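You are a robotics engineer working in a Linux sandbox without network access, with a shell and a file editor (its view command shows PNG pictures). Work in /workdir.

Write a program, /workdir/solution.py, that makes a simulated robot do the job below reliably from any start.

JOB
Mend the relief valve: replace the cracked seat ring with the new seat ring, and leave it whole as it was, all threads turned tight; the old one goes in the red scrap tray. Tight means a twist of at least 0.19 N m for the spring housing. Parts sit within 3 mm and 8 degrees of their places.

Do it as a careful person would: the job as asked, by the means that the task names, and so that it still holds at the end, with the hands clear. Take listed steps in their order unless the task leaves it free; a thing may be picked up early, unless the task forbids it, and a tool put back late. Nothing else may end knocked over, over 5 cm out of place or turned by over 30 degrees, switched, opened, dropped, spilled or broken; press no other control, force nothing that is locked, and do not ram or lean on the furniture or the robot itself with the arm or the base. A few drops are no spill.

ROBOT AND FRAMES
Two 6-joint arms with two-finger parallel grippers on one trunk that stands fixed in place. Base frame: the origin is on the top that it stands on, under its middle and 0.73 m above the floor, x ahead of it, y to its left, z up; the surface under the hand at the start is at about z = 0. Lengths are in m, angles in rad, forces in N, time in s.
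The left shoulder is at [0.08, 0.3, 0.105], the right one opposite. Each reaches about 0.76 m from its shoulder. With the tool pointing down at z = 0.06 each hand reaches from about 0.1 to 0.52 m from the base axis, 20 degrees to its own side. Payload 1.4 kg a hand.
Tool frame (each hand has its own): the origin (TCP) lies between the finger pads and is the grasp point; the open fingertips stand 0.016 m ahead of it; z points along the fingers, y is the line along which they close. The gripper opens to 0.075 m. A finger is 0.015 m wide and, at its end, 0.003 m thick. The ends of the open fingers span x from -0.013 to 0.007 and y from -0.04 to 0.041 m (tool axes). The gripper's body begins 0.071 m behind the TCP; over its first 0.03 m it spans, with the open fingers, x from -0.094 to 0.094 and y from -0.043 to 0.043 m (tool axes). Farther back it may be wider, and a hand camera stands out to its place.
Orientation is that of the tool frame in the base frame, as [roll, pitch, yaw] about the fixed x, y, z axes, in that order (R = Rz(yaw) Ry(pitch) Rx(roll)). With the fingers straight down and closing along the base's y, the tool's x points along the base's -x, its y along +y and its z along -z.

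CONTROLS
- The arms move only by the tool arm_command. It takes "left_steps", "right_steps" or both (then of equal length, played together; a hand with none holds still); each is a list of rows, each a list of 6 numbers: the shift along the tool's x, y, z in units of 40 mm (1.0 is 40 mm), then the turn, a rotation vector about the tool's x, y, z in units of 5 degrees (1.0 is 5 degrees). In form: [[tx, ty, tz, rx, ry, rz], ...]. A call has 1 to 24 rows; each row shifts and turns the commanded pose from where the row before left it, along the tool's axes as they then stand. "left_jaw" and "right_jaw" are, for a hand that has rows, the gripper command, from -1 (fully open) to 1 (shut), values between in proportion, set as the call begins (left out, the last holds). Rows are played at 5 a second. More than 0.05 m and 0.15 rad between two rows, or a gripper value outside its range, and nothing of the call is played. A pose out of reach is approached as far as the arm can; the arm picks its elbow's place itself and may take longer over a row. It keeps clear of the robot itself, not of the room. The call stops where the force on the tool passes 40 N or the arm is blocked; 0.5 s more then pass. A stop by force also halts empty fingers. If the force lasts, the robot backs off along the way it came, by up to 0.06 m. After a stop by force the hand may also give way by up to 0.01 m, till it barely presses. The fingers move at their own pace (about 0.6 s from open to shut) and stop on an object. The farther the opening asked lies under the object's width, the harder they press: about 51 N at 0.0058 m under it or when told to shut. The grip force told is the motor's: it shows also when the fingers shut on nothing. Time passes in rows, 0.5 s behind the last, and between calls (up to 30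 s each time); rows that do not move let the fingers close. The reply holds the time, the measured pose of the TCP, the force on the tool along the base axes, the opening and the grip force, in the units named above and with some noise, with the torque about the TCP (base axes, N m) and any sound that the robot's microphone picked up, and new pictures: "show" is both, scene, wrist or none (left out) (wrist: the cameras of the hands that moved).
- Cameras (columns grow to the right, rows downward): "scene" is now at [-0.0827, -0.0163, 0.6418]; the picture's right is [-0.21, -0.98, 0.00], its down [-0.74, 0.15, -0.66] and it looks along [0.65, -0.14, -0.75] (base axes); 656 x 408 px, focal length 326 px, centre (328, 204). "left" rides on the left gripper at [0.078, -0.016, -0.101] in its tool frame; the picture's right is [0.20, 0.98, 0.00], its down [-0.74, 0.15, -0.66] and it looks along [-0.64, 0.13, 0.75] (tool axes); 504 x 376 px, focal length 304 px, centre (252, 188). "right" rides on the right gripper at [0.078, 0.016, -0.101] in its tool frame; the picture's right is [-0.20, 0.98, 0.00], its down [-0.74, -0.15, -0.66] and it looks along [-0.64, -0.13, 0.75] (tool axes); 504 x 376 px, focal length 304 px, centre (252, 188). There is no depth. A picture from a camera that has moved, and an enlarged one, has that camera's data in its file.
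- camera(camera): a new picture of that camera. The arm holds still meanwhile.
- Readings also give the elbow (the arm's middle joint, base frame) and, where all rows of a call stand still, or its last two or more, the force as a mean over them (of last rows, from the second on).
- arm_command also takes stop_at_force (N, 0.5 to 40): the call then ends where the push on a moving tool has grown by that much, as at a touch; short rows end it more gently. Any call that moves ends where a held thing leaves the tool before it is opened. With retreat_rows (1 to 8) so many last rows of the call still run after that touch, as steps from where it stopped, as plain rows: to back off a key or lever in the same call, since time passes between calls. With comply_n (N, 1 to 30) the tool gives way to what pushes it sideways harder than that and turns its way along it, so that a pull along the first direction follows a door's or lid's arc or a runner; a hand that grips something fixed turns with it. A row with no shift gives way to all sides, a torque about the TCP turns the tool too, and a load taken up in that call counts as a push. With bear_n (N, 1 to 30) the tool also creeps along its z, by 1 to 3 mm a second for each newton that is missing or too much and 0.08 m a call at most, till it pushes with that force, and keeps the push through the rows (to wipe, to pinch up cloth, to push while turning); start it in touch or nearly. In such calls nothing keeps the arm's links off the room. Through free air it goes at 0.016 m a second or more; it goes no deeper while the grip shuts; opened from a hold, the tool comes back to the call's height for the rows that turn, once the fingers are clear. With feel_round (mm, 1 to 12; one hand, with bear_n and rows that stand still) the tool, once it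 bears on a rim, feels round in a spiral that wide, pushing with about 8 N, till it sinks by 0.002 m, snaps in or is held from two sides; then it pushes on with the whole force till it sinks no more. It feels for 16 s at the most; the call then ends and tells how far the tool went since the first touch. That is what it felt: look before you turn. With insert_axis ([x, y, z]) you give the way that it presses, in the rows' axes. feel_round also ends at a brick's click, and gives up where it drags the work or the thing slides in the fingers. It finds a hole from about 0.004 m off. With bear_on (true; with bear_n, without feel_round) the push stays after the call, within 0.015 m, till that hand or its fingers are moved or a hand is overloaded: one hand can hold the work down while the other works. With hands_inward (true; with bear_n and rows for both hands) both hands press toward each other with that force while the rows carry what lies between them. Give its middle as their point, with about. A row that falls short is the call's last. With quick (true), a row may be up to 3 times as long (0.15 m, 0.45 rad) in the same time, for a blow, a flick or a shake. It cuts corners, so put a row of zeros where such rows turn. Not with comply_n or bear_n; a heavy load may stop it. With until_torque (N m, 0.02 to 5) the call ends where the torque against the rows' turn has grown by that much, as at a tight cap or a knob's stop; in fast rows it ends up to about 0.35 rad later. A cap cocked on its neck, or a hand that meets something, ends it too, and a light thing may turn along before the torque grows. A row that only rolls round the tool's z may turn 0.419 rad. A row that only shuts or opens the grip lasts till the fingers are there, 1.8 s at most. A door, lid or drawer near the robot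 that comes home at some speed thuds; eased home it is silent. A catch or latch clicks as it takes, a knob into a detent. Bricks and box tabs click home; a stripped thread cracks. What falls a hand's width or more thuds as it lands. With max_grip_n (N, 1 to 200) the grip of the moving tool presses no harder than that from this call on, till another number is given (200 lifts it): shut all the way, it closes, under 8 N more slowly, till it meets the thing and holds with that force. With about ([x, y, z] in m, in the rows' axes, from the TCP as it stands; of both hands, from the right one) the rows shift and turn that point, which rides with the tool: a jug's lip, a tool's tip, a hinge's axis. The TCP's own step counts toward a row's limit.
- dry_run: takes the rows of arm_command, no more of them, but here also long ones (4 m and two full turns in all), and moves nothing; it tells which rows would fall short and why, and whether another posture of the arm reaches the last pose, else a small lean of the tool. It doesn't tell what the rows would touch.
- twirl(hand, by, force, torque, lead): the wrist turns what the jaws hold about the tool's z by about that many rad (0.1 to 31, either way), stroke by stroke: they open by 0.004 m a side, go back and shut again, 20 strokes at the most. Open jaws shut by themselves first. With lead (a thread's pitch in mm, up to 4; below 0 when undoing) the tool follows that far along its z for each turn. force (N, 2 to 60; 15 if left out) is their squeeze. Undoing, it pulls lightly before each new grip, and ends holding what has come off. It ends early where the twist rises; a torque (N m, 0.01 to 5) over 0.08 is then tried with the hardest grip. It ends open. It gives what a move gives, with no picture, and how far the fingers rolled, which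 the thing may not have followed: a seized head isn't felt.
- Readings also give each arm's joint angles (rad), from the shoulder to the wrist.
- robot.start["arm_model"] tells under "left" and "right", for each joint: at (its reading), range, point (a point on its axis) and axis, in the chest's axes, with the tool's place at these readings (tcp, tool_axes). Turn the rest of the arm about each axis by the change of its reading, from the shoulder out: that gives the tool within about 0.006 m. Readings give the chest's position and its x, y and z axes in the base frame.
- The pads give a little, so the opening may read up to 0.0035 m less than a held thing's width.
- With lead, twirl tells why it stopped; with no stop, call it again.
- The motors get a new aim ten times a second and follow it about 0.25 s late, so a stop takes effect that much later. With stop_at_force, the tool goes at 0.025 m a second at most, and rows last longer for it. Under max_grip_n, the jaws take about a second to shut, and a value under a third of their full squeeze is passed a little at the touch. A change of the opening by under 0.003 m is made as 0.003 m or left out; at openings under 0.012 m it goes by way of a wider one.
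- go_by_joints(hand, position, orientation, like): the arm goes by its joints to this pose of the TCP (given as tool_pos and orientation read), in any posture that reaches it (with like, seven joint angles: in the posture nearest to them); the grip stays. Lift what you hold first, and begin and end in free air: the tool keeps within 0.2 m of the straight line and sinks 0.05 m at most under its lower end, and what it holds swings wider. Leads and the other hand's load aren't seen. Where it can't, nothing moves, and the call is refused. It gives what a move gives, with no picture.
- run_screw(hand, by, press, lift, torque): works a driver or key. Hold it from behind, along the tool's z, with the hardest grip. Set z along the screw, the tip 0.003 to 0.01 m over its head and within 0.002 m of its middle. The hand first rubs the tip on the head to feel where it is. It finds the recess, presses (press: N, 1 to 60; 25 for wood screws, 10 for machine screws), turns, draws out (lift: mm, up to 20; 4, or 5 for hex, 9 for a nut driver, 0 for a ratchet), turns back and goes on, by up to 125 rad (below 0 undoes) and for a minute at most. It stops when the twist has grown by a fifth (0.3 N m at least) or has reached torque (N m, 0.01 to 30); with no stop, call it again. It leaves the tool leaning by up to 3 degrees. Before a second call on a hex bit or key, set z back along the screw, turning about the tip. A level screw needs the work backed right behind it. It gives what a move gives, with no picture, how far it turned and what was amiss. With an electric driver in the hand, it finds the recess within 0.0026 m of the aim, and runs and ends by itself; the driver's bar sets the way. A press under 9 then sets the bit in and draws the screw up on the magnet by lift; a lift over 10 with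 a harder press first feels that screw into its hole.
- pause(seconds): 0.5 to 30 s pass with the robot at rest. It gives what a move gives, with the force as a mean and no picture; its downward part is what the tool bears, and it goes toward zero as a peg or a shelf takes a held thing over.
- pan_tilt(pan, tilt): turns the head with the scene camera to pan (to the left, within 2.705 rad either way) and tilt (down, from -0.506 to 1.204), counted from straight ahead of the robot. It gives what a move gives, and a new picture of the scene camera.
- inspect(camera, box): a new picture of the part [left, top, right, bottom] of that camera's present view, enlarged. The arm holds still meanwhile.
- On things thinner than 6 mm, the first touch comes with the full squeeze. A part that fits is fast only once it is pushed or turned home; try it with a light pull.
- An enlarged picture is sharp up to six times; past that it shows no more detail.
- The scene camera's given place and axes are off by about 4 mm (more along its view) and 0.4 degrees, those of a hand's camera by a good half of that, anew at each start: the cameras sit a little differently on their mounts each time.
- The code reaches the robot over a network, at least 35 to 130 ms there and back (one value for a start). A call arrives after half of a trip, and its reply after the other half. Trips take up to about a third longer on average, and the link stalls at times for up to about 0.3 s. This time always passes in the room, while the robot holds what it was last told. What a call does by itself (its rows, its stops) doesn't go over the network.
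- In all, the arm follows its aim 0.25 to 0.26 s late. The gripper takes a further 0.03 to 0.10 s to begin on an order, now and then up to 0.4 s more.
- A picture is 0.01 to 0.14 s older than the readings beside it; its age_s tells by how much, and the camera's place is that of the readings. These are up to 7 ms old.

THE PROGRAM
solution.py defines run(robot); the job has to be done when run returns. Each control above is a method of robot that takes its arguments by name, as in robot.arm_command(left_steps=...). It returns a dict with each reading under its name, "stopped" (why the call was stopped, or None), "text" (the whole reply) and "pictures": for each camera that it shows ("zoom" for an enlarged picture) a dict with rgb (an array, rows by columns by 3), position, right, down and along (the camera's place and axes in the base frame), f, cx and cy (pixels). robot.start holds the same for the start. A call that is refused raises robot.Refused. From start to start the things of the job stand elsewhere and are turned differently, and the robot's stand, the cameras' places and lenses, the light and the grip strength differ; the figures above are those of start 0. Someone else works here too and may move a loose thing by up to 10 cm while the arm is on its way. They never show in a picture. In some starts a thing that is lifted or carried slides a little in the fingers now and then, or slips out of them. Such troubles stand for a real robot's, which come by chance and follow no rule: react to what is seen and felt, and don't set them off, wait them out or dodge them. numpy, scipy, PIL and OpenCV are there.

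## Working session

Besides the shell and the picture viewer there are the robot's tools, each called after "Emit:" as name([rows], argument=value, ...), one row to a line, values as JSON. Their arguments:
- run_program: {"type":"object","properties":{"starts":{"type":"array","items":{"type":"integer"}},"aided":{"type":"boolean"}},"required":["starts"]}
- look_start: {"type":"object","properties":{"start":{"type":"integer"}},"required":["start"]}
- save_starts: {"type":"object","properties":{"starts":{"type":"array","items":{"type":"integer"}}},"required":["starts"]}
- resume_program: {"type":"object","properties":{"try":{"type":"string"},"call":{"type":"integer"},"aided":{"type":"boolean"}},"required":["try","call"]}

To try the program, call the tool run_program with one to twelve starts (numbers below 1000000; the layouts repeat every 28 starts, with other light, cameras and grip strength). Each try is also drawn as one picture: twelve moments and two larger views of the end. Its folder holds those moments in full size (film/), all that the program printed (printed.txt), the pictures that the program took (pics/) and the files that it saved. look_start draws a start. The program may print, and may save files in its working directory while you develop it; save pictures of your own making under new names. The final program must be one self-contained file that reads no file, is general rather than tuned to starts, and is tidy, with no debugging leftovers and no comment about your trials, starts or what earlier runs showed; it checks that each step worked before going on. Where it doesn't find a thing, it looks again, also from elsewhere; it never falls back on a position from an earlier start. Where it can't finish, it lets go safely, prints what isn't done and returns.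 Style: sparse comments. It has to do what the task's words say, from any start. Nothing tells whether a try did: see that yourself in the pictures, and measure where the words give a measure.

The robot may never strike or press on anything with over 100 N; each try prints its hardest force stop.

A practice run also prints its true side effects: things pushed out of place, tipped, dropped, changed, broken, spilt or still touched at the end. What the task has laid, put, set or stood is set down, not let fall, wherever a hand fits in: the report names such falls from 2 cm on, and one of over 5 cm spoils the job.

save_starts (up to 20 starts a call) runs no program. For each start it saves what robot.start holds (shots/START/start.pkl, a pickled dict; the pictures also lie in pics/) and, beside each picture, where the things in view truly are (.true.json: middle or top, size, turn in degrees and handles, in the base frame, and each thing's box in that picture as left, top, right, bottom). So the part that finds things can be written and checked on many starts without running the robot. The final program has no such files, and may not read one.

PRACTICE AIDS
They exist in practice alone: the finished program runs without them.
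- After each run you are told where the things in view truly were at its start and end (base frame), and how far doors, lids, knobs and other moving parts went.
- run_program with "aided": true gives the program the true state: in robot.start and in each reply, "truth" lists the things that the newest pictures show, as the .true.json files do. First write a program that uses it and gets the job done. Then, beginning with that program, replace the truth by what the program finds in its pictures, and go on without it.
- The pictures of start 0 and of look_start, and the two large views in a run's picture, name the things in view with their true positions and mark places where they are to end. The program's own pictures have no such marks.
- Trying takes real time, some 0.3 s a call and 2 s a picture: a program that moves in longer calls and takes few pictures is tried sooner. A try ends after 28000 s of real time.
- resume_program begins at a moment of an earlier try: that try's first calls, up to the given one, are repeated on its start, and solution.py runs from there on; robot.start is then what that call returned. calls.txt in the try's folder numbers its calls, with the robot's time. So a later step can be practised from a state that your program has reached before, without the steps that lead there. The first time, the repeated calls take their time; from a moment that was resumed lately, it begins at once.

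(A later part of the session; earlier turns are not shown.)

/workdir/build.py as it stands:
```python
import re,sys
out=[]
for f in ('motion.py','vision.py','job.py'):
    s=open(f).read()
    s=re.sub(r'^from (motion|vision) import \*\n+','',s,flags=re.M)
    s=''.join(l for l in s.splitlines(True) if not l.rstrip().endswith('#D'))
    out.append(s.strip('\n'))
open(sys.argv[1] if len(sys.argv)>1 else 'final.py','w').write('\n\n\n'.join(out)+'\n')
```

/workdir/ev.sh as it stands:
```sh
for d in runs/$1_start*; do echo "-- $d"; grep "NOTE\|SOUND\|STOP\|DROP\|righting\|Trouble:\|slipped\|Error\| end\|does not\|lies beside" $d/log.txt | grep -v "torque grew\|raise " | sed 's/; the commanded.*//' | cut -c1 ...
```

Emit:
run_program(starts=[3500,3501,3502,3503,3504,3505,3506,3507])

```text
start 3500: the program ran to its end; ended at 278 s after 156 calls; force stops 0; side effects: none; picture: runs/074_start3500/film.png
truly, at the start (base frame, m): spring housing middle [0.33, -0.02, 0.097], turned -90.0 degrees; scrap top [0.259, -0.209, 0.004], turned -99.0 degrees; small parts board middle [0.34, 0.2, 0.015], turned -90.0 degrees; red scrap tray middle [0.259, -0.209, 0.018], turned -99.0 degrees; hex key set middle [0.54, 0.4, 0.014], turned -80.0 degrees; spring clamp middle [0.369, 0.5, 0.012], turned -20.0 degrees; ear defenders middle [0.42, -0.51, 0.041], turned -78.0 degrees; relief valve leaflet middle [0.572, -0.092, 0.133], turned -87.0 degrees
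truly, at the end (base frame, m): new seat ring middle [0.396, -0.013, 0.006], turned -110.0 degrees; valve poppet middle [0.33, -0.02, 0.101], turned -90.0 degrees; spring plate middle [0.33, -0.02, 0.086], turned -90.0 degrees; valve spring middle [0.33, -0.02, 0.105], turned -90.0 degrees; spring button middle [0.33, -0.02, 0.128], turned -90.0 degrees; spring housing middle [0.183, -0.021, 0.022], turned -25.0 degrees; cracked seat ring middle [0.33, -0.02, 0.068], turned -90.0 degrees; scrap top [0.257, -0.217, 0.004], turned -95.0 degrees; small parts board middle [0.34, 0.2, 0.015], turned -90.0 degrees; ear defenders middle [0.42, -0.51, 0.041], turned -78.0 degrees; red scrap tray middle [0.257, -0.217, 0.018], turned -95.0 degrees; spring clamp middle [0.369, 0.5, 0.012], turned -20.0 degrees; hex key set middle [0.54, 0.4, 0.014], turned -80.0 degrees; relief valve leaflet middle [0.572, -0.092, 0.133], turned -87.0 degrees
motion.Trouble: the right arm cannot reach where it has to go

start 3501: the program ran to its end; ended at 677 s after 433 calls; force stops 0; side effects: none; picture: runs/074_start3501/film.png
truly, at the start (base frame, m): new seat ring middle [0.235, 0.106, 0.006], turned 126.0 degrees; spring housing middle [0.33, 0.18, 0.097], turned -90.0 degrees; scrap top [0.329, -0.14, 0.004], turned -97.0 degrees; ear defenders middle [0.42, -0.31, 0.041], turned -78.0 degrees; small parts board middle [0.34, 0.4, 0.015], turned -90.0 degrees; red scrap tray middle [0.329, -0.14, 0.018], turned -97.0 degrees; relief valve leaflet middle [0.56, 0.105, 0.133], turned -101.0 degrees; hex key set middle [0.54, 0.6, 0.014], turned -80.0 degrees; spring clamp middle [0.369, 0.7, 0.012], turned -20.0 degrees
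truly, at the end (base frame, m): spring plate middle [0.329, 0.18, 0.086], turned -89.0 degrees; spring housing middle [0.33, 0.18, 0.097], turned -91.0 degrees; cracked seat ring middle [0.333, -0.142, 0.01], turned -127.0 degrees; scrap top [0.33, -0.14, 0.004], turned -97.0 degrees; ear defenders middle [0.42, -0.31, 0.041], turned -78.0 degrees; small parts board middle [0.34, 0.4, 0.015], turned -90.0 degrees; red scrap tray middle [0.33, -0.14, 0.018], turned -97.0 degrees; spring clamp middle [0.369, 0.7, 0.012], turned -20.0 degrees; hex key set middle [0.54, 0.6, 0.014], turned -80.0 degrees; relief valve leaflet middle [0.56, 0.105, 0.133], turned -101.0 degrees

start 3502: the program ran to its end; ended at 713 s after 469 calls; force stops 0; side effects: none; picture: runs/074_start3502/film.png
truly, at the start (base frame, m): new seat ring middle [0.237, -0.038, 0.006], turned -57.0 degrees; spring housing middle [0.33, -0.02, 0.097], turned -90.0 degrees; scrap top [0.356, -0.222, 0.004], turned -104.0 degrees; red scrap tray middle [0.356, -0.222, 0.018], turned -104.0 degrees; small parts board middle [0.34, 0.2, 0.015], turned -90.0 degrees; hex key set middle [0.54, 0.4, 0.014], turned -80.0 degrees; spring clamp middle [0.369, 0.5, 0.012], turned -20.0 degrees; ear defenders middle [0.42, -0.51, 0.041], turned -78.0 degrees; relief valve leaflet middle [0.592, -0.131, 0.133], turned -91.0 degrees
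truly, at the end (base frame, m): spring housing middle [0.33, -0.02, 0.097], turned 106.0 degrees; cracked seat ring middle [0.356, -0.222, 0.01], turned -120.0 degrees; scrap top [0.356, -0.222, 0.004], turned -104.0 degrees; red scrap tray middle [0.356, -0.222, 0.018], turned -104.0 degrees; small parts board middle [0.34, 0.2, 0.015], turned -90.0 degrees; ear defenders middle [0.42, -0.51, 0.041], turned -78.0 degrees; spring clamp middle [0.369, 0.5, 0.012], turned -20.0 degrees; hex key set middle [0.54, 0.4, 0.014], turned -80.0 degrees; relief valve leaflet middle [0.592, -0.131, 0.133], turned -91.0 degrees

start 3503: the program ran to its end; ended at 237 s after 124 calls; force stops 0; side effects: none; picture: runs/074_start3503/film.png
truly, at the start (base frame, m): new seat ring middle [0.262, 0.027, 0.006], turned 68.0 degrees; spring housing middle [0.33, 0.18, 0.097], turned -90.0 degrees; scrap top [0.372, -0.132, 0.004], turned -67.0 degrees; ear defenders middle [0.42, -0.31, 0.041], turned -78.0 degrees; small parts board middle [0.34, 0.4, 0.015], turned -90.0 degrees; red scrap tray middle [0.372, -0.132, 0.018], turned -67.0 degrees; relief valve leaflet middle [0.604, 0.085, 0.133], turned -85.0 degrees; hex key set middle [0.54, 0.6, 0.014], turned -80.0 degrees; spring clamp middle [0.369, 0.7, 0.012], turned -20.0 degrees
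truly, at the end (base frame, m): new seat ring middle [0.262, 0.027, 0.006], turned 68.0 degrees; valve poppet middle [0.33, 0.18, 0.101], turned -90.0 degrees; spring plate middle [0.33, 0.18, 0.086], turned -90.0 degrees; valve spring middle [0.33, 0.18, 0.105], turned -90.0 degrees; spring button middle [0.33, 0.18, 0.128], turned -90.0 degrees; spring housing middle [0.333, 0.078, 0.022], turned -90.0 degrees; cracked seat ring middle [0.33, 0.18, 0.068], turned -90.0 degrees; scrap top [0.372, -0.132, 0.004], turned -67.0 degrees; ear defenders middle [0.42, -0.31, 0.041], turned -78.0 degrees; small parts board middle [0.34, 0.4, 0.015], turned -90.0 degrees; red scrap tray middle [0.372, -0.132, 0.018], turned -67.0 degrees; spring clamp middle [0.369, 0.7, 0.012], turned -20.0 degrees; hex key set middle [0.54, 0.6, 0.014], turned -80.0 degrees
motion.Trouble: the spring housing lies where no hand can take it

start 3504: the program ran to its end; ended at 656 s after 413 calls; force stops 0; side effects: none; picture: runs/074_start3504/film.png
truly, at the start (base frame, m): new seat ring middle [0.229, 0.007, 0.006], turned -173.0 degrees; spring housing middle [0.33, -0.02, 0.097], turned -90.0 degrees; scrap top [0.288, -0.186, 0.004], turned 7.0 degrees; small parts board middle [0.34, 0.2, 0.015], turned -90.0 degrees; red scrap tray middle [0.288, -0.186, 0.018], turned 7.0 degrees; hex key set middle [0.54, 0.4, 0.014], turned -80.0 degrees; spring clamp middle [0.369, 0.5, 0.012], turned -20.0 degrees; ear defenders middle [0.42, -0.51, 0.041], turned -78.0 degrees; relief valve leaflet middle [0.612, -0.145, 0.133], turned -94.0 degrees; air silencer middle [0.35, 0.705, 0.044], turned -90.0 degrees; wheel valve middle [0.261, 0.713, 0.045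], turned -98.0 degrees
truly, at the end (base frame, m): spring housing middle [0.33, -0.02, 0.097], turned -90.0 degrees; cracked seat ring middle [0.288, -0.188, 0.01], turned -110.0 degrees; scrap top [0.288, -0.186, 0.004], turned 7.0 degrees; small parts board middle [0.34, 0.2, 0.015], turned -90.0 degrees; ear defenders middle [0.42, -0.51, 0.041], turned -78.0 degrees; red scrap tray middle [0.288, -0.186, 0.018], turned 7.0 degrees; spring clamp middle [0.369, 0.5, 0.012], turned -20.0 degrees; hex key set middle [0.54, 0.4, 0.014], turned -80.0 degrees; relief valve leaflet middle [0.612, -0.145, 0.133], turned -94.0 degrees

start 3505: the program ran to its end; ended at 655 s after 404 calls; force stops 0; side effects: none; picture: runs/074_start3505/film.png
truly, at the start (base frame, m): new seat ring middle [0.251, -0.111, 0.006], turned 75.0 degrees; spring housing middle [0.33, -0.02, 0.097], turned -90.0 degrees; scrap top [0.317, -0.221, 0.004], turned -87.0 degrees; small parts board middle [0.34, 0.2, 0.015], turned -90.0 degrees; red scrap tray middle [0.317, -0.221, 0.018], turned -87.0 degrees; hex key set middle [0.54, 0.4, 0.014], turned -80.0 degrees; spring clamp middle [0.369, 0.5, 0.012], turned -20.0 degrees; ear defenders middle [0.42, -0.51, 0.041], turned -78.0 degrees; relief valve leaflet middle [0.549, 0.003, 0.133], turned -89.0 degrees; air silencer middle [0.35, 0.705, 0.044], turned -90.0 degrees; wheel valve middle [0.261, 0.713, 0.045], turned -98.0 degrees
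truly, at the end (base frame, m): spring housing middle [0.33, -0.02, 0.097], turned 123.0 degrees; cracked seat ring middle [0.317, -0.222, 0.01], turned -119.0 degrees; scrap top [0.317, -0.221, 0.004], turned -87.0 degrees; small parts board middle [0.34, 0.2, 0.015], turned -90.0 degrees; red scrap tray middle [0.317, -0.221, 0.018], turned -87.0 degrees; ear defenders middle [0.42, -0.51, 0.041], turned -78.0 degrees; spring clamp middle [0.369, 0.5, 0.012], turned -20.0 degrees; hex key set middle [0.54, 0.4, 0.014], turned -80.0 degrees; relief valve leaflet middle [0.549, 0.003, 0.133], turned -89.0 degrees

start 3506: the program ran to its end; ended at 683 s after 437 calls; force stops 0; side effects: none; picture: runs/074_start3506/film.png
truly, at the start (base frame, m): new seat ring middle [0.227, 0.238, 0.006], turned -133.0 degrees; spring housing middle [0.33, 0.18, 0.097], turned -90.0 degrees; scrap top [0.343, -0.117, 0.004], turned -64.0 degrees; ear defenders middle [0.42, -0.31, 0.041], turned -78.0 degrees; small parts board middle [0.34, 0.4, 0.015], turned -90.0 degrees; red scrap tray middle [0.343, -0.117, 0.018], turned -64.0 degrees; relief valve leaflet middle [0.592, 0.071, 0.133], turned -99.0 degrees; hex key set middle [0.54, 0.6, 0.014], turned -80.0 degrees; spring clamp middle [0.369, 0.7, 0.012], turned -20.0 degrees
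truly, at the end (base frame, m): valve poppet middle [0.331, 0.18, 0.101], turned -87.0 degrees; spring plate middle [0.33, 0.18, 0.086], turned -87.0 degrees; spring housing middle [0.33, 0.18, 0.097], turned -80.0 degrees; cracked seat ring middle [0.348, -0.116, 0.01], turned -123.0 degrees; scrap top [0.343, -0.117, 0.004], turned -64.0 degrees; ear defenders middle [0.42, -0.31, 0.041], turned -78.0 degrees; small parts board middle [0.34, 0.4, 0.015], turned -90.0 degrees; red scrap tray middle [0.343, -0.117, 0.018], turned -64.0 degrees; spring clamp middle [0.369, 0.7, 0.012], turned -20.0 degrees; hex key set middle [0.54, 0.6, 0.014], turned -80.0 degrees; relief valve leaflet middle [0.592, 0.071, 0.133], turned -99.0 degrees

start 3507: the program ran to its end; ended at 402 s after 271 calls; force stops 0; side effects: none; picture: runs/074_start3507/film.png
truly, at the start (base frame, m): new seat ring middle [0.325, -0.016, 0.006], turned 150.0 degrees; spring housing middle [0.33, 0.18, 0.097], turned -90.0 degrees; scrap top [0.283, -0.127, 0.004], turned -95.0 degrees; ear defenders middle [0.42, -0.31, 0.041], turned -78.0 degrees; small parts board middle [0.34, 0.4, 0.015], turned -90.0 degrees; red scrap tray middle [0.283, -0.127, 0.018], turned -95.0 degrees; relief valve leaflet middle [0.581, 0.047, 0.133], turned -80.0 degrees; hex key set middle [0.54, 0.6, 0.014], turned -80.0 degrees; spring clamp middle [0.369, 0.7, 0.012], turned -20.0 degrees
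truly, at the end (base frame, m): new seat ring middle [0.325, -0.016, 0.006], turned 150.0 degrees; valve poppet middle [0.349, 0.259, 0.017], turned 57.0 degrees; spring plate middle [0.346, 0.246, 0.023], turned 52.0 degrees; valve spring middle [0.351, 0.267, 0.014], turned 18.0 degrees; spring button middle [0.382, 0.285, 0.011], turned 0.0 degrees; spring housing middle [0.185, 0.048, 0.047], turned 54.0 degrees; cracked seat ring middle [0.341, 0.206, 0.025], turned -29.0 degrees; scrap top [0.283, -0.127, 0.004], turned -95.0 degrees; ear defenders middle [0.42, -0.31, 0.041], turned -78.0 degrees; small parts board middle [0.34, 0.4, 0.015], turned -90.0 degrees; red scrap tray middle [0.283, -0.127, 0.018], turned -95.0 degrees; spring clamp middle [0.369, 0.7, 0.012], turned -20.0 degrees; hex key set middle [0.54, 0.6, 0.014], turned -80.0 degrees; relief valve leaflet middle [0.581, 0.047, 0.133], turned -80.0 degrees
motion.Trouble: the poppet and spring cannot be found
```

```bash
cd /workdir && cp old/solution_063.py solution.py; sh ev.sh 074
```

```text
-- runs/074_start3500
[92 207] DROP ['remove_housing', 'spring housing'] at [212.13   7.82 163.9 ]
[93 209]   SOUND heard: thud
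[95 213] the spring housing slipped out of the fingers
[110 227] righting -1.6 right lean [-0.14  0.44 -0.89] to [[0.   0.   1.  ]
[138 254]   NOTE right hand out of reach, approached as far as the arm can: row 2 (row 2: joint 4 at its end (1 is at the shoulder); short by 0.005 m and 0.035 rad)
motion.Trouble: the right arm cannot reach where it has to go
[156 278] end
-- runs/074_start3501
[98 211] DROP ['remove_housing', 'spring housing'] at [371.33  96.5  162.85]
[99 212]   SOUND heard: thud
[101 217] the spring housing slipped out of the fingers
[116 230] righting 0.3 left lean [ 0.55  0.28 -0.79] to [[0.   0.   1.  ]
[433 677] end
-- runs/074_start3502
[87 207] DROP ['remove_housing', 'spring housing'] at [221.74  40.12 162.21]
[88 208]   SOUND heard: thud
[90 213] the spring housing slipped out of the fingers
[105 227] righting 1.2 left lean [-0.36 -0.1  -0.93] to [[ 0.98 -0.21  0.  ]
[156 279] righting 1.2 right lean [-0.45  0.09 -0.89] to [[ 0.    0.    1.  ]
[469 713] end
-- runs/074_start3503
[98 210] DROP ['remove_housing', 'spring housing'] at [381.95  82.22 165.26]
[99 212]   SOUND heard: thud
[101 216] the spring housing slipped out of the fingers
    hand, goal, way = self.plan_righting(fallen(part), pose)
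  File "/workdir/job.py", line 465, in plan_righting
motion.Trouble: the spring housing lies where no hand can take it
[124 237] end
-- runs/074_start3504
[83 209] DROP ['remove_housing', 'spring housing'] at [256.46  44.59 162.85]
[84 210]   SOUND heard: thud
[86 215] the spring housing slipped out of the fingers
[166 307]   STOP arm_command stopped in row 6 (right hand): the held thing left the tool
[413 656] end
-- runs/074_start3505
[94 214] DROP ['remove_housing', 'spring housing'] at [211.35  -6.62 165.11]
[95 216]   NOTE right hand out of reach, approached as far as the arm can: row 1 (row 1: the arm can't take that pose from this posture; short by 0.0 m and 0.052 rad)
[95 216]   SOUND heard: thud
[97 220] the spring housing slipped out of the fingers
[112 234] righting 0.3 right lean [ 0.29  0.53 -0.8 ] to [[ 0.    0.    1.  ]
[404 655] end
-- runs/074_start3506
[96 209] DROP ['remove_housing', 'spring housing'] at [359.82  62.7  164.84]
[97 211]   SOUND heard: thud
[99 215] the spring housing slipped out of the fingers
[114 228] righting 1.2 left lean [ 0.58  0.18 -0.79] to [[0.   0.   1.  ]
[437 683] end
-- runs/074_start3507
[100 217] DROP ['remove_housing', 'spring housing'] at [266.31  92.19 162.22]
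[101 218]   SOUND heard: thud
[103 222] the spring housing slipped out of the fingers
[118 236] righting 1.2 left lean [-0.02  0.02 -1.  ] to [[ 0.3   0.95  0.  ]
[208 326]   SOUND heard: thud
motion.Trouble: the poppet and spring cannot be found
[271 402] end
```

```bash
cd /workdir; ls; wc -l motion.py vision.py job.py solution.py harness.py build.py
```

```text
__pycache__
ba.py
brief.sh
build.py
crop.py
dev.py
downs.py
ed.py
ends.py
ev.sh
final.py
fitset.py
gap2.py
gapstat.py
harness.py
hset.pkl
inner.py
job.py
kin.py
mk_held.py
mk_held2.py
mkset.py
mont.py
mot.py
motion.py
old
ov.py
pics
plot.py
qstat.py
resid.py
runs
rz.py
shots
side.py
slips.py
solution.py
solution_harness.py
start0
sumup.sh
t_b.py
t_bias.py
t_bias2.py
t_bias3.py
t_col.py
t_h.py
t_held.py
t_held2.py
t_hid.py
t_l.py
t_lab.py
t_lab2.py
t_lab3.py
t_ly.py
t_ly2.py
t_plan.py
t_plan2.py
t_plan3.py
t_probe.py
t_rc.py
t_reach.py
t_right.py
t_right2.py
t_right3.py
t_sc.py
t_sc2.py
t_watch.py
t_watch2.py
tight.py
tmp
vd.py
vision.py
vt.py
   243 motion.py
   407 vision.py
   909 job.py
  1535 solution.py
   122 harness.py
     8 build.py
  3224 total
```

```bash
cd /workdir; cat motion.py
```

```text
from collections import namedtuple
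from contextlib import suppress
from itertools import islice, product

import cv2
import numpy as np
from numpy.linalg import inv, norm
from scipy.ndimage import distance_transform_edt, gaussian_filter
from scipy.spatial import ConvexHull
from scipy.spatial.transform import Rotation

UP = np.array([0.0, 0.0, 1.0])


class Trouble(Exception):
    pass


def rot(v):
    return cv2.Rodrigues(np.asarray(v, float))[0]


def toward(bearing):
    return np.array([np.cos(bearing), np.sin(bearing)])


def frame(p, R=np.eye(3)):
    T = np.eye(4)
    T[:3, :3], T[:3, 3] = R, p
    return T


def apply(T, points):
    return np.asarray(points) @ T[:3, :3].T + T[:3, 3]


def twist(A, B):
    return np.r_[B[:3, 3] - A[:3, 3], Rotation.from_matrix(B[:3, :3] @ A[:3, :3].T).as_rotvec()]


def nudged(T, step):
    step = np.r_[step, np.zeros(6 - len(step))]
    return frame(T[:3, 3] + step[:3], rot(step[3:]) @ T[:3, :3])


def raised(T, by):
    return nudged(T, by * UP)


def turned(T, angle, about):
    about = np.r_[about[:2], 0]
    return frame(about, rot(angle * UP)) @ frame(-about) @ T


def tool(point, heading, lean, at=(0, 0, 0)):
    """Tool pose that leans toward the heading and has its own point `at` on the given point."""
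    return frame(point, rot([0, 0, heading]) @ rot([0, -lean, 0]) @ np.diag([-1.0, 1.0, -1.0])) @ frame(-np.array(at))


class Arm:
    """Kinematics with a model of the readings' errors, and moves that allow for sag and friction."""
    JOINTS = [0, 1, 3, 4, 5, 6]
    STIFFNESS = np.array([80.0, 80.0, 80.0, 10.0, 10.0, 10.0])
    ROW_UNITS, RESOLUTION = np.repeat([0.04, np.radians(5)], 3), np.repeat([1e-4, np.radians(0.01)], 3)
    DRAG, REACH_DRAG = np.array([4.3, 2.0, 9.5, 9.0, 7.3, 5.7]) * 1e-3, np.eye(6)[1] * 0.027

    def __init__(self, robot, name):
        self.robot, self.name = robot, name
        model, chest = robot.start["arm_model"][name], np.array(robot.start["chest position"])
        self.zero, self.limits, self.points, self.axes = (
            np.array(model[k])[self.JOINTS] for k in ("at", "range", "point", "axis"))
        self.points = self.points + chest
        self.axes /= norm(self.axes, axis=1)[:, None]
        self.home = frame(model["tcp"] + chest, Rotation.from_matrix(np.transpose(model["tool_axes"])).as_matrix())
        self.base = self.points[0, :2]
        self.offsets, self.shift, self.load = np.zeros(6), np.zeros(3), 0.0
        self.read(robot.start)
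        self.aim, self.adrift = self.chain(self.q)[0], False

    def read(self, reply):
        self.reply = reply
        R = Rotation.from_euler("xyz", reply[self.name + "_orientation"]).as_matrix()
        self.q = np.array(reply[self.name + "_joint angles"])[self.JOINTS]
        self.agree(frame(reply[self.name + "_tool_pos"], R))
        self.opening = reply[self.name + "_opening"]

    def agree(self, told):
        """Sharpens the joint angles with a reading of the tool's pose."""
        T, J = self.chain(self.q)
        weighted = J.T * np.repeat([100.0, 6.0], 3)
        self.q = self.q + np.linalg.solve(weighted @ J + np.eye(6), weighted @ twist(T, told))

    def chain(self, q):
        R, t, axes, points = np.eye(3), np.zeros(3), [], []
        for axis, point, angle in zip(self.axes, self.points, q - self.zero):
            axes.append(R @ axis)
            points.append(R @ point + t)
            R = R @ rot(axis * angle)
            t = points[-1] - R @ point
        T = frame(t, R) @ self.home
        return T, np.vstack([np.cross(axes, T[:3, 3] - points).T, np.transpose(axes)])

    def forward(self, q):
        T, J = self.chain(q + self.offsets)
        return frame(self.shift) @ T, J

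    @property
    def pose(self):
        return self.forward(self.q)[0]

    def solve(self, T, q=None):
        """Joint angles for a pose, and their distance from the nearest joint limit."""
        if q is None:
            q = self.zero + np.eye(6)[0] * self.axes[0, 2] * self.bearing(T[:3, 3])
        for _ in range(25):
            now, J = self.forward(q)
            miss = twist(now, T)
            if np.abs(miss).max() < 1e-5:
                return q, min((q - self.limits[:, 0]).min(), (self.limits[:, 1] - q).min())
            step = np.linalg.solve(J.T @ J + 1e-6 * np.eye(6), J.T @ miss)
            q = q + step * min(1.0, 0.5 / np.abs(step).max())
        return q, -1.0

    def bearing(self, p):
        return np.arctan2(p[1] - self.base[1], p[0] - self.base[0])

    def reachable(self, T):
        """The pose, leant outward as far as the arm needs to get there."""
        bearing = self.bearing(T[:3, 3])
        for lean in np.arange(8) * 0.08:
            leant = nudged(T, [0, 0, 0, lean * np.sin(bearing), -lean * np.cos(bearing), 0])
            if self.solve(leant)[1] > 0.04:
                break
        return leant

    def play(self, rows, jaw=None, **options):
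        if jaw is not None:
            options[self.name + "_jaw"] = float(np.clip(1 - jaw / 0.0375, -1, 1))
        for first in range(0, len(rows), 24):
            self.read(self.robot.arm_command(**{self.name + "_steps": rows[first:first + 24]}, **options))
            if self.reply["stopped"] or "out of reach" in self.reply["text"]:
                self.aim, self.adrift = self.chain(self.q)[0], True
                return False
        return True

    def set_aim(self):
        """Gives the motors a known aim again; a stop or a short row leaves it where the arm happened to be."""
        aim, self.adrift = self.chain(self.q + self.lead(self.q, 0))[0], False
        angles = Rotation.from_matrix(aim[:3, :3]).as_euler("xyz")
        with suppress(self.robot.Refused):
            self.read(self.robot.go_by_joints(hand=self.name, position=aim[:3, 3].tolist(), orientation=angles.tolist(),
                                              like=list(self.reply[self.name + "_joint angles"])))
            self.aim = aim

    def send(self, aims, **options):
        """Sets the motors' aim to one posture after another, in whole steps of the robot's resolution."""
        rows = []
        for T in (self.chain(aim)[0] for aim in aims):
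            step = twist(self.aim, T)
            for left in range(int(max(norm(step[:3]) / 0.048, norm(step[3:]) / 0.148)) + 1, 0, -1):
                step = (twist(self.aim, T).reshape(2, 3) @ self.aim[:3, :3]).ravel() / left
                step = np.rint(step / self.RESOLUTION) * self.RESOLUTION
                self.aim = self.aim @ frame(step[:3], rot(step[3:]))
                rows.append((step / self.ROW_UNITS).round(6).tolist())
        return self.play(rows, **options)

    def lead(self, q, way):
        """How far the motors' aim has to lie past a posture to move each joint its way, or (0) to rest."""
        lever = self.chain(q)[1][2]
        return self.load * lever / self.STIFFNESS + way * (self.DRAG + np.abs(lever[1]) * self.REACH_DRAG)

    def follow(self, path, **options):
        q, way, aims = self.q, np.zeros(6), []
        for posture in path:
            moving = np.abs(posture - q) > 7e-4
            way, q = np.where(moving, np.sign(posture - q), way), np.where(moving, posture, q)
            aims.append(q + self.lead(q, way))
        return self.send(aims, **options)

    def rest(self):
        self.follow([self.q])

    def route(self, goals, step, turn):
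        """Postures through the goals; the way curves round the arm's base."""
        path, T = [self.q], self.pose
        for goal in goals:
            swing = self.bearing(goal[:3, 3]) - self.bearing(T[:3, 3])
            way, whole = twist(T, turned(goal, -swing, self.base)), twist(T, goal)
            n = int(max(norm(whole[:3]) / step, norm(whole[3:]) / turn)) + 1
            for s in np.arange(1, n + 1) / n:
                q, margin = self.solve(turned(nudged(T, way * s), swing * s, self.base), path[-1])
                if margin < -0.15:
                    raise Trouble(f"the {self.name} arm cannot reach where it has to go")
                path.append(np.clip(q, self.limits[:, 0] + 0.015, self.limits[:, 1] - 0.015))
            T = goal
        return path[1:]

    def move(self, *goals, step=0.025, turn=0.1, **options):
        return self.follow(self.route(goals, step, turn), **options)

    def settle(self, goal, within=0.001):
        for _ in range(4):
            miss = twist(self.pose, goal)
            if norm(miss[:3]) < within and norm(miss[3:]) < 10 * within:
                break
            self.move(goal)

    def point_slopes(self, at):
        T, J = self.forward(self.q)
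        return J[:3] + np.cross(J[3:].T, T[:3, :3] @ at).T

    def inch(self, at, target, within=0.0004):
        """Brings a point of the tool to a target with shoulder and wrist alone; friction holds the other joints."""
        joints, push, rest = [1, 3, 4], np.zeros(6), self.q
        for _ in range(14):
            slopes, turn = self.point_slopes(at)[:, joints], np.zeros(6)
            miss = target - apply(self.pose, at)
            need = np.linalg.solve(slopes, miss)
            turn[joints] = need * (np.abs(need) * norm(slopes, axis=0) > within * np.array([3, 1, 1]))
            if norm(miss[:2]) < within and abs(miss[2]) < 3 * within or not turn.any():
                break
            before, way = self.q, np.sign(turn)
            rest = np.where(np.isin(range(6), joints), before, rest)
            if not self.send([rest + 0.8 * turn + self.lead(before, way) + push]):
                break
            push[joints] = np.clip(push + 0.4 * (0.8 * turn - (self.q - before)), -0.04, 0.04)[joints]

    def sink(self, at, depth):
        """Lowers a point of the tool with the shoulder alone."""
        step = -np.eye(6)[1] * depth / self.point_slopes(at)[2, 1]
        rows = int(abs(depth) / 0.004) + 1
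        self.follow([self.q + step * (i + 1) / rows for i in range(rows)])

    def stir(self, at, depth):
        """Leads a point of the tool round a spiral with the wrist, while the shoulder presses it down."""
        slopes, shares = self.point_slopes(at), np.linspace(0, 1, 24)
        spiral = 0.003 * np.minimum(0.3 + shares, 1) * toward(6 * np.pi * shares)
        path = np.tile(self.q - np.eye(6)[1] * min(depth, 0.009) / slopes[2, 1], (len(shares), 1))
        path[:, 3:5] += np.linalg.solve(slopes[:2, 3:5], spiral).T
        self.follow(path)

    def jaws(self, opening, force=200):
        self.play([[0.0] * 6] * (6 if opening == 0 else 2), jaw=opening, max_grip_n=force)
```

```bash
cd /workdir; sed -n 1,330p job.py
```

```text
from vision import *

# z: its foot on the valve; colour: shows `patch` above its foot; at: the tool's point that goes `hold` above its foot
Part = namedtuple("Part", "name shape z height colour patch at hold lean opening width play force weight")
CASE = Part("spring housing", HOUSING, THREAD_START, 0.093, "brass", 0.06,
            (-0.002, 0, 0), 0.08, 0.45, 0.075, 0.044, 0.0025, 35, 3.0)
POPPET = Part("poppet and spring", STACK, SEAT_TOP, 0.063, "black", 0.052,
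              (-0.002, 0, 0.0056), 0.0042, 0.6, 0.05, 0.027, 0.0012, 18, 1.0)
OLD = Part("cracked seat ring", OLD_RING, SEAT, 0.012, "brown", 0.009,
           (0, 0, 0.012), 0.0078, 0.3, 0.042, 0.0241, 0.0018, 18, 0.0)
NEW = OLD._replace(name="new seat ring", shape=NEW_RING, colour="pale")
PITCH = 0.0015 / (2 * np.pi)
SNUG, TIGHT = 0.2, 0.55
# Down over the poppet's tip, its disc and the thread: the foot's height, the drop to it and how true the aim has to be
HOUSING_STAGES = (0.124, 0.016, 0.0018), (0.076, 0.017, 0.0012), (THREAD_START + 0.001, 0.013, 0.0009)


class Slipped(Trouble):
    pass


def grasp(part, foot, heading, lean):
    return tool(foot + part.hold * UP, heading, lean, part.at)


def backed(T, by):
    return T @ frame([0, 0, -by])


def fallen(part):
    if part is CASE:
        return part._replace(shape=TOPPLED, hold=0.074, force=50)
    return part._replace(shape=part.shape.either_way(part.height), hold=part.height / 2)


def tipped(part, middle, yaw, rise=0.0, gap=0.0):
    """Pose of a part with its middle over a place, and its axis rising from the table by an angle."""
    R = rot(yaw * UP) @ rot([0, np.pi / 2 - rise, 0])
    return frame([*(middle[:2] - part.height / 2 * R[:2, 2]), gap + part.width / 2 * np.cos(rise)], R)


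def coloured(view, part, pose):
    """Whether the part's colour shows where it should; for the poppet, that of the button on top of its spring."""
    patch = around(pose, 0.01, part.patch - 0.002, part.patch + 0.002)
    pixels = np.clip(view.project(patch), 0, view.size - 1).astype(int)
    return getattr(Bench(view), part.colour)[pixels[:, 1], pixels[:, 0]].mean() > 0.3


def best_fit(view, shape, poses, spread):
    return max((fit(view, shape, pose, spread)[:2] for pose in poses), key=lambda found: found[1])


def hand_spheres(hand, T, opening):
    finger = np.array([[0, 1.5, 11, 4], [-3, 4, 0, 8], [-9, 8, -22, 16], [-12, 13, -50, 26]]) / 1000
    finger[:, 1] += opening / 2
    body = [[0, 0, -105, 43], [-60, 0, -105, 36], *product((-75, 75), (-25, 25), [-86], [25])]
    wrist = [[0, 0, -170, 45], [-83, 0, -166, 50], [-44, 0, -240, 45]]
    spheres = np.vstack([finger * [1, -1, 1, 1], finger, np.array(body + wrist) / 1000, [*hand.camera[:3, 3], 0.025]])
    return apply(T, spheres[:, :3]), spheres[:, 3]


class Repair:
    def __init__(self, robot):
        self.robot = robot
        self.hands = [Hand(robot, "left"), Hand(robot, "right")]
        self.fitted, self.parked, self.ring, self.handled = [OLD, POPPET, CASE], None, None, set()
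        self.foot, self.thread, self.label, self.recess = SHOULDER, 5.05 * 2 * np.pi, 0.0, 0.0

    # Seeing

    def corrected(self, view):
        view.pose = view.pose @ frame([0, 0, self.recess])
        return view

    def scene(self, points=None):
        return self.corrected(take(self.robot, "scene", self.lens, points))

    def turn_head(self, pan, tilt):
        self.lens = self.corrected(View(self.robot.pan_tilt(pan=pan, tilt=tilt)["pictures"]["scene"]))

    def at_valve(self, z):
        return self.valve[:3, 3] + z * UP

    @property
    def valve_top(self):
        return max([SEAT + 0.005] + [part.z + part.height for part in self.fitted])

    def gazes(self):
        """Directions for the head, and the same again with the hands lifted aside."""
        directions = (0.1, 0.95), (0.5, 0.9), (-0.4, 0.9), (0.1, 0.6)
        yield from directions
        for hand in self.hands:
            aside = hand.reachable(turned(raised(hand.pose, 0.05), 0.25 * np.sign(hand.base[1]), hand.base))
            self.go(hand, raised(hand.pose, 0.03), aside)
        yield from directions

    def find_valve(self):
        """Finds the valve; its size in the picture tells how far the head's camera is off along its view."""
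        for self.gaze in self.gazes():
            self.turn_head(*self.gaze)
            for spot in Bench(self.lens).housings(SHOULDER):
                spot = raised(spot, -SHOULDER)
                view = self.scene(around(spot, 0.095, 0, 0.13))
                guesses = [spot @ frame([0, 0, 0], rot(yaw * UP)) for yaw in np.arange(4) * np.pi / 4]
                pose, support = best_fit(view, CLOSED, guesses, loose(0.008, 0, 0.25))
                if support > 0.7:
                    self.recess = -pose[2, 3] / view.pose[2, 2]
                    self.valve = nudged(pose, self.recess * view.pose[:3, 2])
                    self.plate = (np.abs((Bench.PLACES - self.valve[:2, 3]) @ pose[:2, :2]) < PLATE_HALF[:2]).all(-1)
                    self.main, self.helper = sorted(self.hands, key=lambda hand: norm(hand.base - pose[:2, 3]))
                    return
        raise Trouble("the valve is not in sight")

    def cameras(self):
        """The head's camera, then the main hand's from several places, then the head's turned aside."""
        yield self.scene
        hand = self.main
        for swing in (0, -0.6, 0.6, -1.2):
            bearing = hand.bearing(self.at_valve(0)) - swing * np.sign(hand.base[1])
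            goal = tool([*hand.base + 0.23 * toward(bearing), 0.17], bearing, 0.15)
            if self.room(hand, goal) > 0.01:
                self.travel(hand, goal, jaw=0.075)
                yield hand.look
        self.stand_by(hand)
        for pan in (-0.6, 0.6):
            self.turn_head(self.gaze[0] + pan, 1.1)
            yield self.scene

    def spots(self, bench, part):
        """Where a view suggests that the part stands, and where it may lie on its side."""
        if part is CASE:
            return bench.housings(0), bench.labels()
        if part is POPPET:
            return bench.springs(), ()
        colour, valve = getattr(bench, part.colour), shape_blocker(BOSS.topped(OLD_RING, SEAT), self.valve)
        on_plate, on_table = ([spot for spot in spots if not valve(apply(spot, [0.009 * UP]), bench.view.eye)]
                              for spots in (bench.rings(colour, ~colour, PLATE, self.plate),
                                            bench.rings(colour, bench.mat)))
        return (on_plate + on_table, on_table) if part.name in self.handled else (on_table, ())

    def find(self, part, cameras):
        """Where the part stands or lies, or None."""
        for camera in cameras:
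            standing, lying = self.spots(Bench(camera()), part)
            for spot in standing:
                view = camera(around(spot, 0.035, 0, part.height))
                pose, support, _ = fit(view, part.shape, spot, loose([0.004, 0.004, 0.001]))
                if support > 0.62 and coloured(view, part, pose):
                    return frame([*pose[:2, 3], spot[2, 3]])
            for spot in lying:
                guesses = [tipped(part, spot[:3, 3], yaw) for yaw in np.arange(12) * np.pi / 6]
                view = camera(around(spot, 0.025 + part.height / 2, 0, part.width))
                spread = loose(part.width * np.array([0.18, 0.18, 0.11]), 0.1, 0.2)
                pose, support = best_fit(view, fallen(part).shape, guesses, spread)
                if support > 0.68 and coloured(view, part, pose):
                    return pose

    def survey(self, part=None, pose=None):
        """Maps how far each place is from things on the table, leaving out one that is to be picked up."""
        self.turn_head(*self.gaze)
        bench = Bench(self.lens)
        free = bench.flat(bench.mat, 0) > 0.5
        if part:
            cells, behind = np.pad(Bench.PLACES.reshape(-1, 2), ((0, 0), (0, 1))), shape_blocker(part.shape, pose)
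            covered = behind(cells, bench.view.eye) | behind(cells, pose[:3, 3] + UP)
            free |= distance_transform_edt(~covered.reshape(free.shape)) * Bench.CELL < 0.008
        on_plate = part is not None and pose[2, 3] == PLATE
        free[self.plate] = (bench.flat(bench.brass, PLATE)[self.plate] < 0.5) & on_plate
        free = cv2.morphologyEx(free.astype(np.uint8), cv2.MORPH_CLOSE, np.ones((3, 3)))
        sheets = cv2.morphologyEx((bench.flat(bench.pale, 0) > 0.5).astype(np.uint8), cv2.MORPH_OPEN, np.ones((14, 14)))
        ahead = Bench.PLACES[..., 0] > self.valve[0, 3] + 0.05
        layers = [(free | (bench.flat(bench.mat, z) > 0.5), z + 0.014) for z in (0.012, 0.026)]
        self.gaps = [(distance_transform_edt(layer) * Bench.CELL, top)
                     for layer, top in ((free, 0.012), *layers, (~ahead | (sheets == 0), 0.2))]

    def stacked(self):
        return [shape_blocker(part.shape, frame(self.at_valve(part.z))) for part in self.fitted]

    def blockers(self):
        """What may hide the valve's body from a camera."""
        return self.stacked() + [shape_blocker(hand.part.shape, hand.carried) for hand in self.hands if hand.part]

    def screens(self, part):
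        """What may hide a part on the table from a camera."""
        parked = [] if self.parked is None or part.name == CASE.name else [shape_blocker(HOUSING, self.parked)]
        return [shape_blocker(BOSS, self.valve), *self.stacked(), *parked]

    def sight_boss(self, hand):
        hand.sight(hand.look(around(self.valve, 0.05, 0.01, 0.085)), BOSS, self.valve, self.blockers())

    def see_held(self, hand, shift=0.002, tilt=0.04):
        """Finds how the part lies between the fingers, also if it has slid or swung."""
        pose, part, axes = hand.carried, hand.part, np.kron(np.eye(2), hand.pose[:3, :3])
        view = hand.look(around(pose, 0.03, -0.02, part.height + 0.005))
        blockers = hand.fingers() + (self.screens(part) if pose[2, 3] < 0.04 else [])
        seen, support, _ = fit(view, part.shape, pose, axes * [shift, 0.0005, shift, 0.008, tilt, 0.008], blockers)
        if support < 0.7:
            spread = axes * [0.005, 0.001, 0.007, 0.01, 0.15, 0.01]
            slid, better, _ = fit(view, part.shape, raised(pose, -0.008), spread, blockers)
            if better > support + 0.12:
                seen, support = slid, better
        if support > 0.5:
            hand.held = inv(hand.pose) @ seen
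        print("held", hand.held[:3, 3] * 1000, "axis", hand.held[:3, 2], "op %.1f" % (hand.opening * 1000))  #D
        return support

    def see_seated(self, hand, part):
        """How far the part is off its place on the valve; None if it is not there, or not whole."""
        place = frame(self.at_valve(part.z))
        view = hand.look(around(self.valve, 0.05, 0.01, part.z + part.height))
        hand.sight(view, BOSS, self.valve, [*self.blockers(), shape_blocker(part.shape, place)])
        seen, support, _ = fit(view, part.shape, place, loose(0.002, 0.05), hand.fingers())
        print("seated", twist(place, seen) * 1000, coloured(view, part, seen))  #D
        if support > 0.45 and coloured(view, part, seen):
            return twist(place, seen)

    # Planning and moving

    def room(self, hand, T, opening=0.075, skip=(), sinking=0.0):
        """Least distance between the hand at a pose and anything else, also with the other hand sinking past it."""
        centres, radii = hand_spheres(hand, T, opening)
        cells = np.clip((centres[:, :2] - Bench.CORNER) / Bench.CELL, 0, np.array(self.plate.shape) - 1).astype(int)
        columns = [(gap[cells[:, 0], cells[:, 1]], top) for gap, top in self.gaps]
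        posts = [((0, 0), 0.05, 0.15), ((-0.1, 0), 0.05, 0.6)]
        for base in (other.base for other in self.hands):
            posts += [(base, 0.06, 0.3), (base + [0, 0.07], 0.04, 0.06), (base - [0, 0.07], 0.04, 0.06)]
        if "valve" not in skip:
            posts.append((self.valve[:2, 3], 0.024, self.valve_top))
        if self.parked is not None and CASE.name not in skip:
            posts.append((self.parked[:2, 3], 0.024, CASE.height))
        columns += [(np.maximum(norm(centres[:, :2] - at, axis=1) - radius, 0), top) for at, radius, top in posts]
        other = self.hands[hand is self.hands[0]]
        beside, sizes = hand_spheres(other, other.pose, other.opening)
        apart = centres[:, None] - beside
        apart[..., 2] -= np.clip(apart[..., 2], -sinking, 0)
        return min(*((np.hypot(gap, np.maximum(centres[:, 2] - top, 0)) - radii).min() for gap, top in columns),
                   (norm(apart, axis=-1) - sizes - radii[:, None]).min() - 0.03,
                   (centres[8:, 2] - radii[8:]).min())

    def merit(self, hand, poses, **room):
        """How far a run of poses keeps from joint limits and obstacles: 1 will do, 3 is ample."""
        merit, q = 3, None
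        for T in poses:
            q, margin = hand.solve(T, q)
            merit = min(merit, margin / 0.05, self.room(hand, T, **room) / 0.008)
            if merit < -1.6:
                break
        return merit

    def choose(self, hand, point, lean, poses, leans=(0,), turn=0.0, drawback=lambda T: 0.0, **room):
        """The best heading and lean for a set of poses at a point, and their merit."""
        best = (-np.inf,)
        for change, swing in product(leans, np.linspace(-1.6, 1.6, 17)):
            heading = hand.bearing(point) + swing
            run = poses(heading, lean + change)
            cost = 0.25 * abs(swing - turn) + abs(change) + drawback(run[0])
            if 3 - cost >= best[0]:
                merit = self.merit(hand, run, **room)
                best = max(best, (merit - cost, merit, heading, lean + change))
        print("choose", point, "swing %.2f lean %.2f merit %.1f" % (best[2] - hand.bearing(point), best[3], best[1]))  #D
        return best[2], best[3], best[1]

    def free_places(self, hand, near):
        """Places to set a part down, out of the way of the valve, the arms and the new ring, with their scores."""
        places = Bench.PLACES[::5, ::5].reshape(-1, 2)
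        gap = np.minimum(self.gaps[0][0][::5, ::5].ravel(), 0.07)
        centre = self.valve[:2, 3]
        keep_off = [(centre + 0.13 * (other.base - centre) / norm(other.base - centre), 0.085) for other in self.hands]
        for at, distance in keep_off + [(centre, 0.14)] + ([] if self.ring is None else [(self.ring[:2, 3], 0.12)]):
            gap = np.minimum(gap, norm(places - at, axis=1) - distance + 0.07)
        reach = norm(places - hand.base, axis=1)
        score = gap - 0.1 * norm(places - near[:2], axis=1) - np.abs(reach - np.clip(reach, 0.27, 0.42))
        for _ in range(6):
            i = score.argmax()
            yield np.r_[places[i], 0], score[i]
            score = np.where(norm(places - places[i], axis=1) < 0.04, -np.inf, score)

    def check(self, hand):
        """Looks into a stop or a change of the grip; tells whether the last move ran to its end."""
        stopped = hand.reply["stopped"]
        if stopped and not (hand.part and "left the tool" in stopped):
            raise Trouble(f"the {hand.name} arm was stopped: {stopped}")
        if hand.part and (stopped or not hand.holds()):
            hand.jaws(0, hand.part.force)
            self.confirm(hand)
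        return not stopped

    def confirm(self, hand):
        """Sees that the part is still held. The poppet has to be held by its disc, or it falls from the spring."""
        part, before = hand.part, hand.held
        if hand.opening > part.width - 0.006:
            support = self.see_held(hand)
            if part is not POPPET or support > 0.65 and hand.holds() and norm(twist(before, hand.held)[:3]) < 0.005:
                return
        hand.held = before
        raise Slipped(f"the {part.name} slipped out of the fingers")

    def go(self, hand, *goals, **options):
        for goal in goals:
            for _ in range(3):
                hand.move(goal, **options)
                if self.check(hand):
                    break

    def clear_height(self, hand):
        return max(self.valve_top, 0.11) + 0.03 + (max(hand.part.hold - 0.005, 0) if hand.part else 0)

    def travel(self, hand, goal, **options):
        height = self.clear_height(hand)
        high = [hand.reachable(raised(T, height - T[2, 3])) for T in (hand.pose, goal) if T[2, 3] < height - 0.01]
        self.go(hand, *high, goal, **options)
        if hand.adrift:
            hand.set_aim()

    def stand_by(self, hand, lean=0.45):
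        outward = np.sign(hand.base[1])
        bearing = outward * max(outward * hand.bearing(self.at_valve(0)) + 0.95, 0)
        self.travel(hand, tool([*hand.base + 0.3 * toward(bearing), self.clear_height(hand)], bearing, lean))

    def prepare(self):
        self.find_valve()
        for hand in self.hands:
            if not hand.find_fingers():
                self.stand_by(hand, 0.2)
                hand.find_fingers()
            self.stand_by(hand)
        self.survey()
        self.ring = self.find(NEW, [self.scene])
        self.calibrate(self.helper, (0.0, 0.4))
        self.stand_by(self.helper)
```

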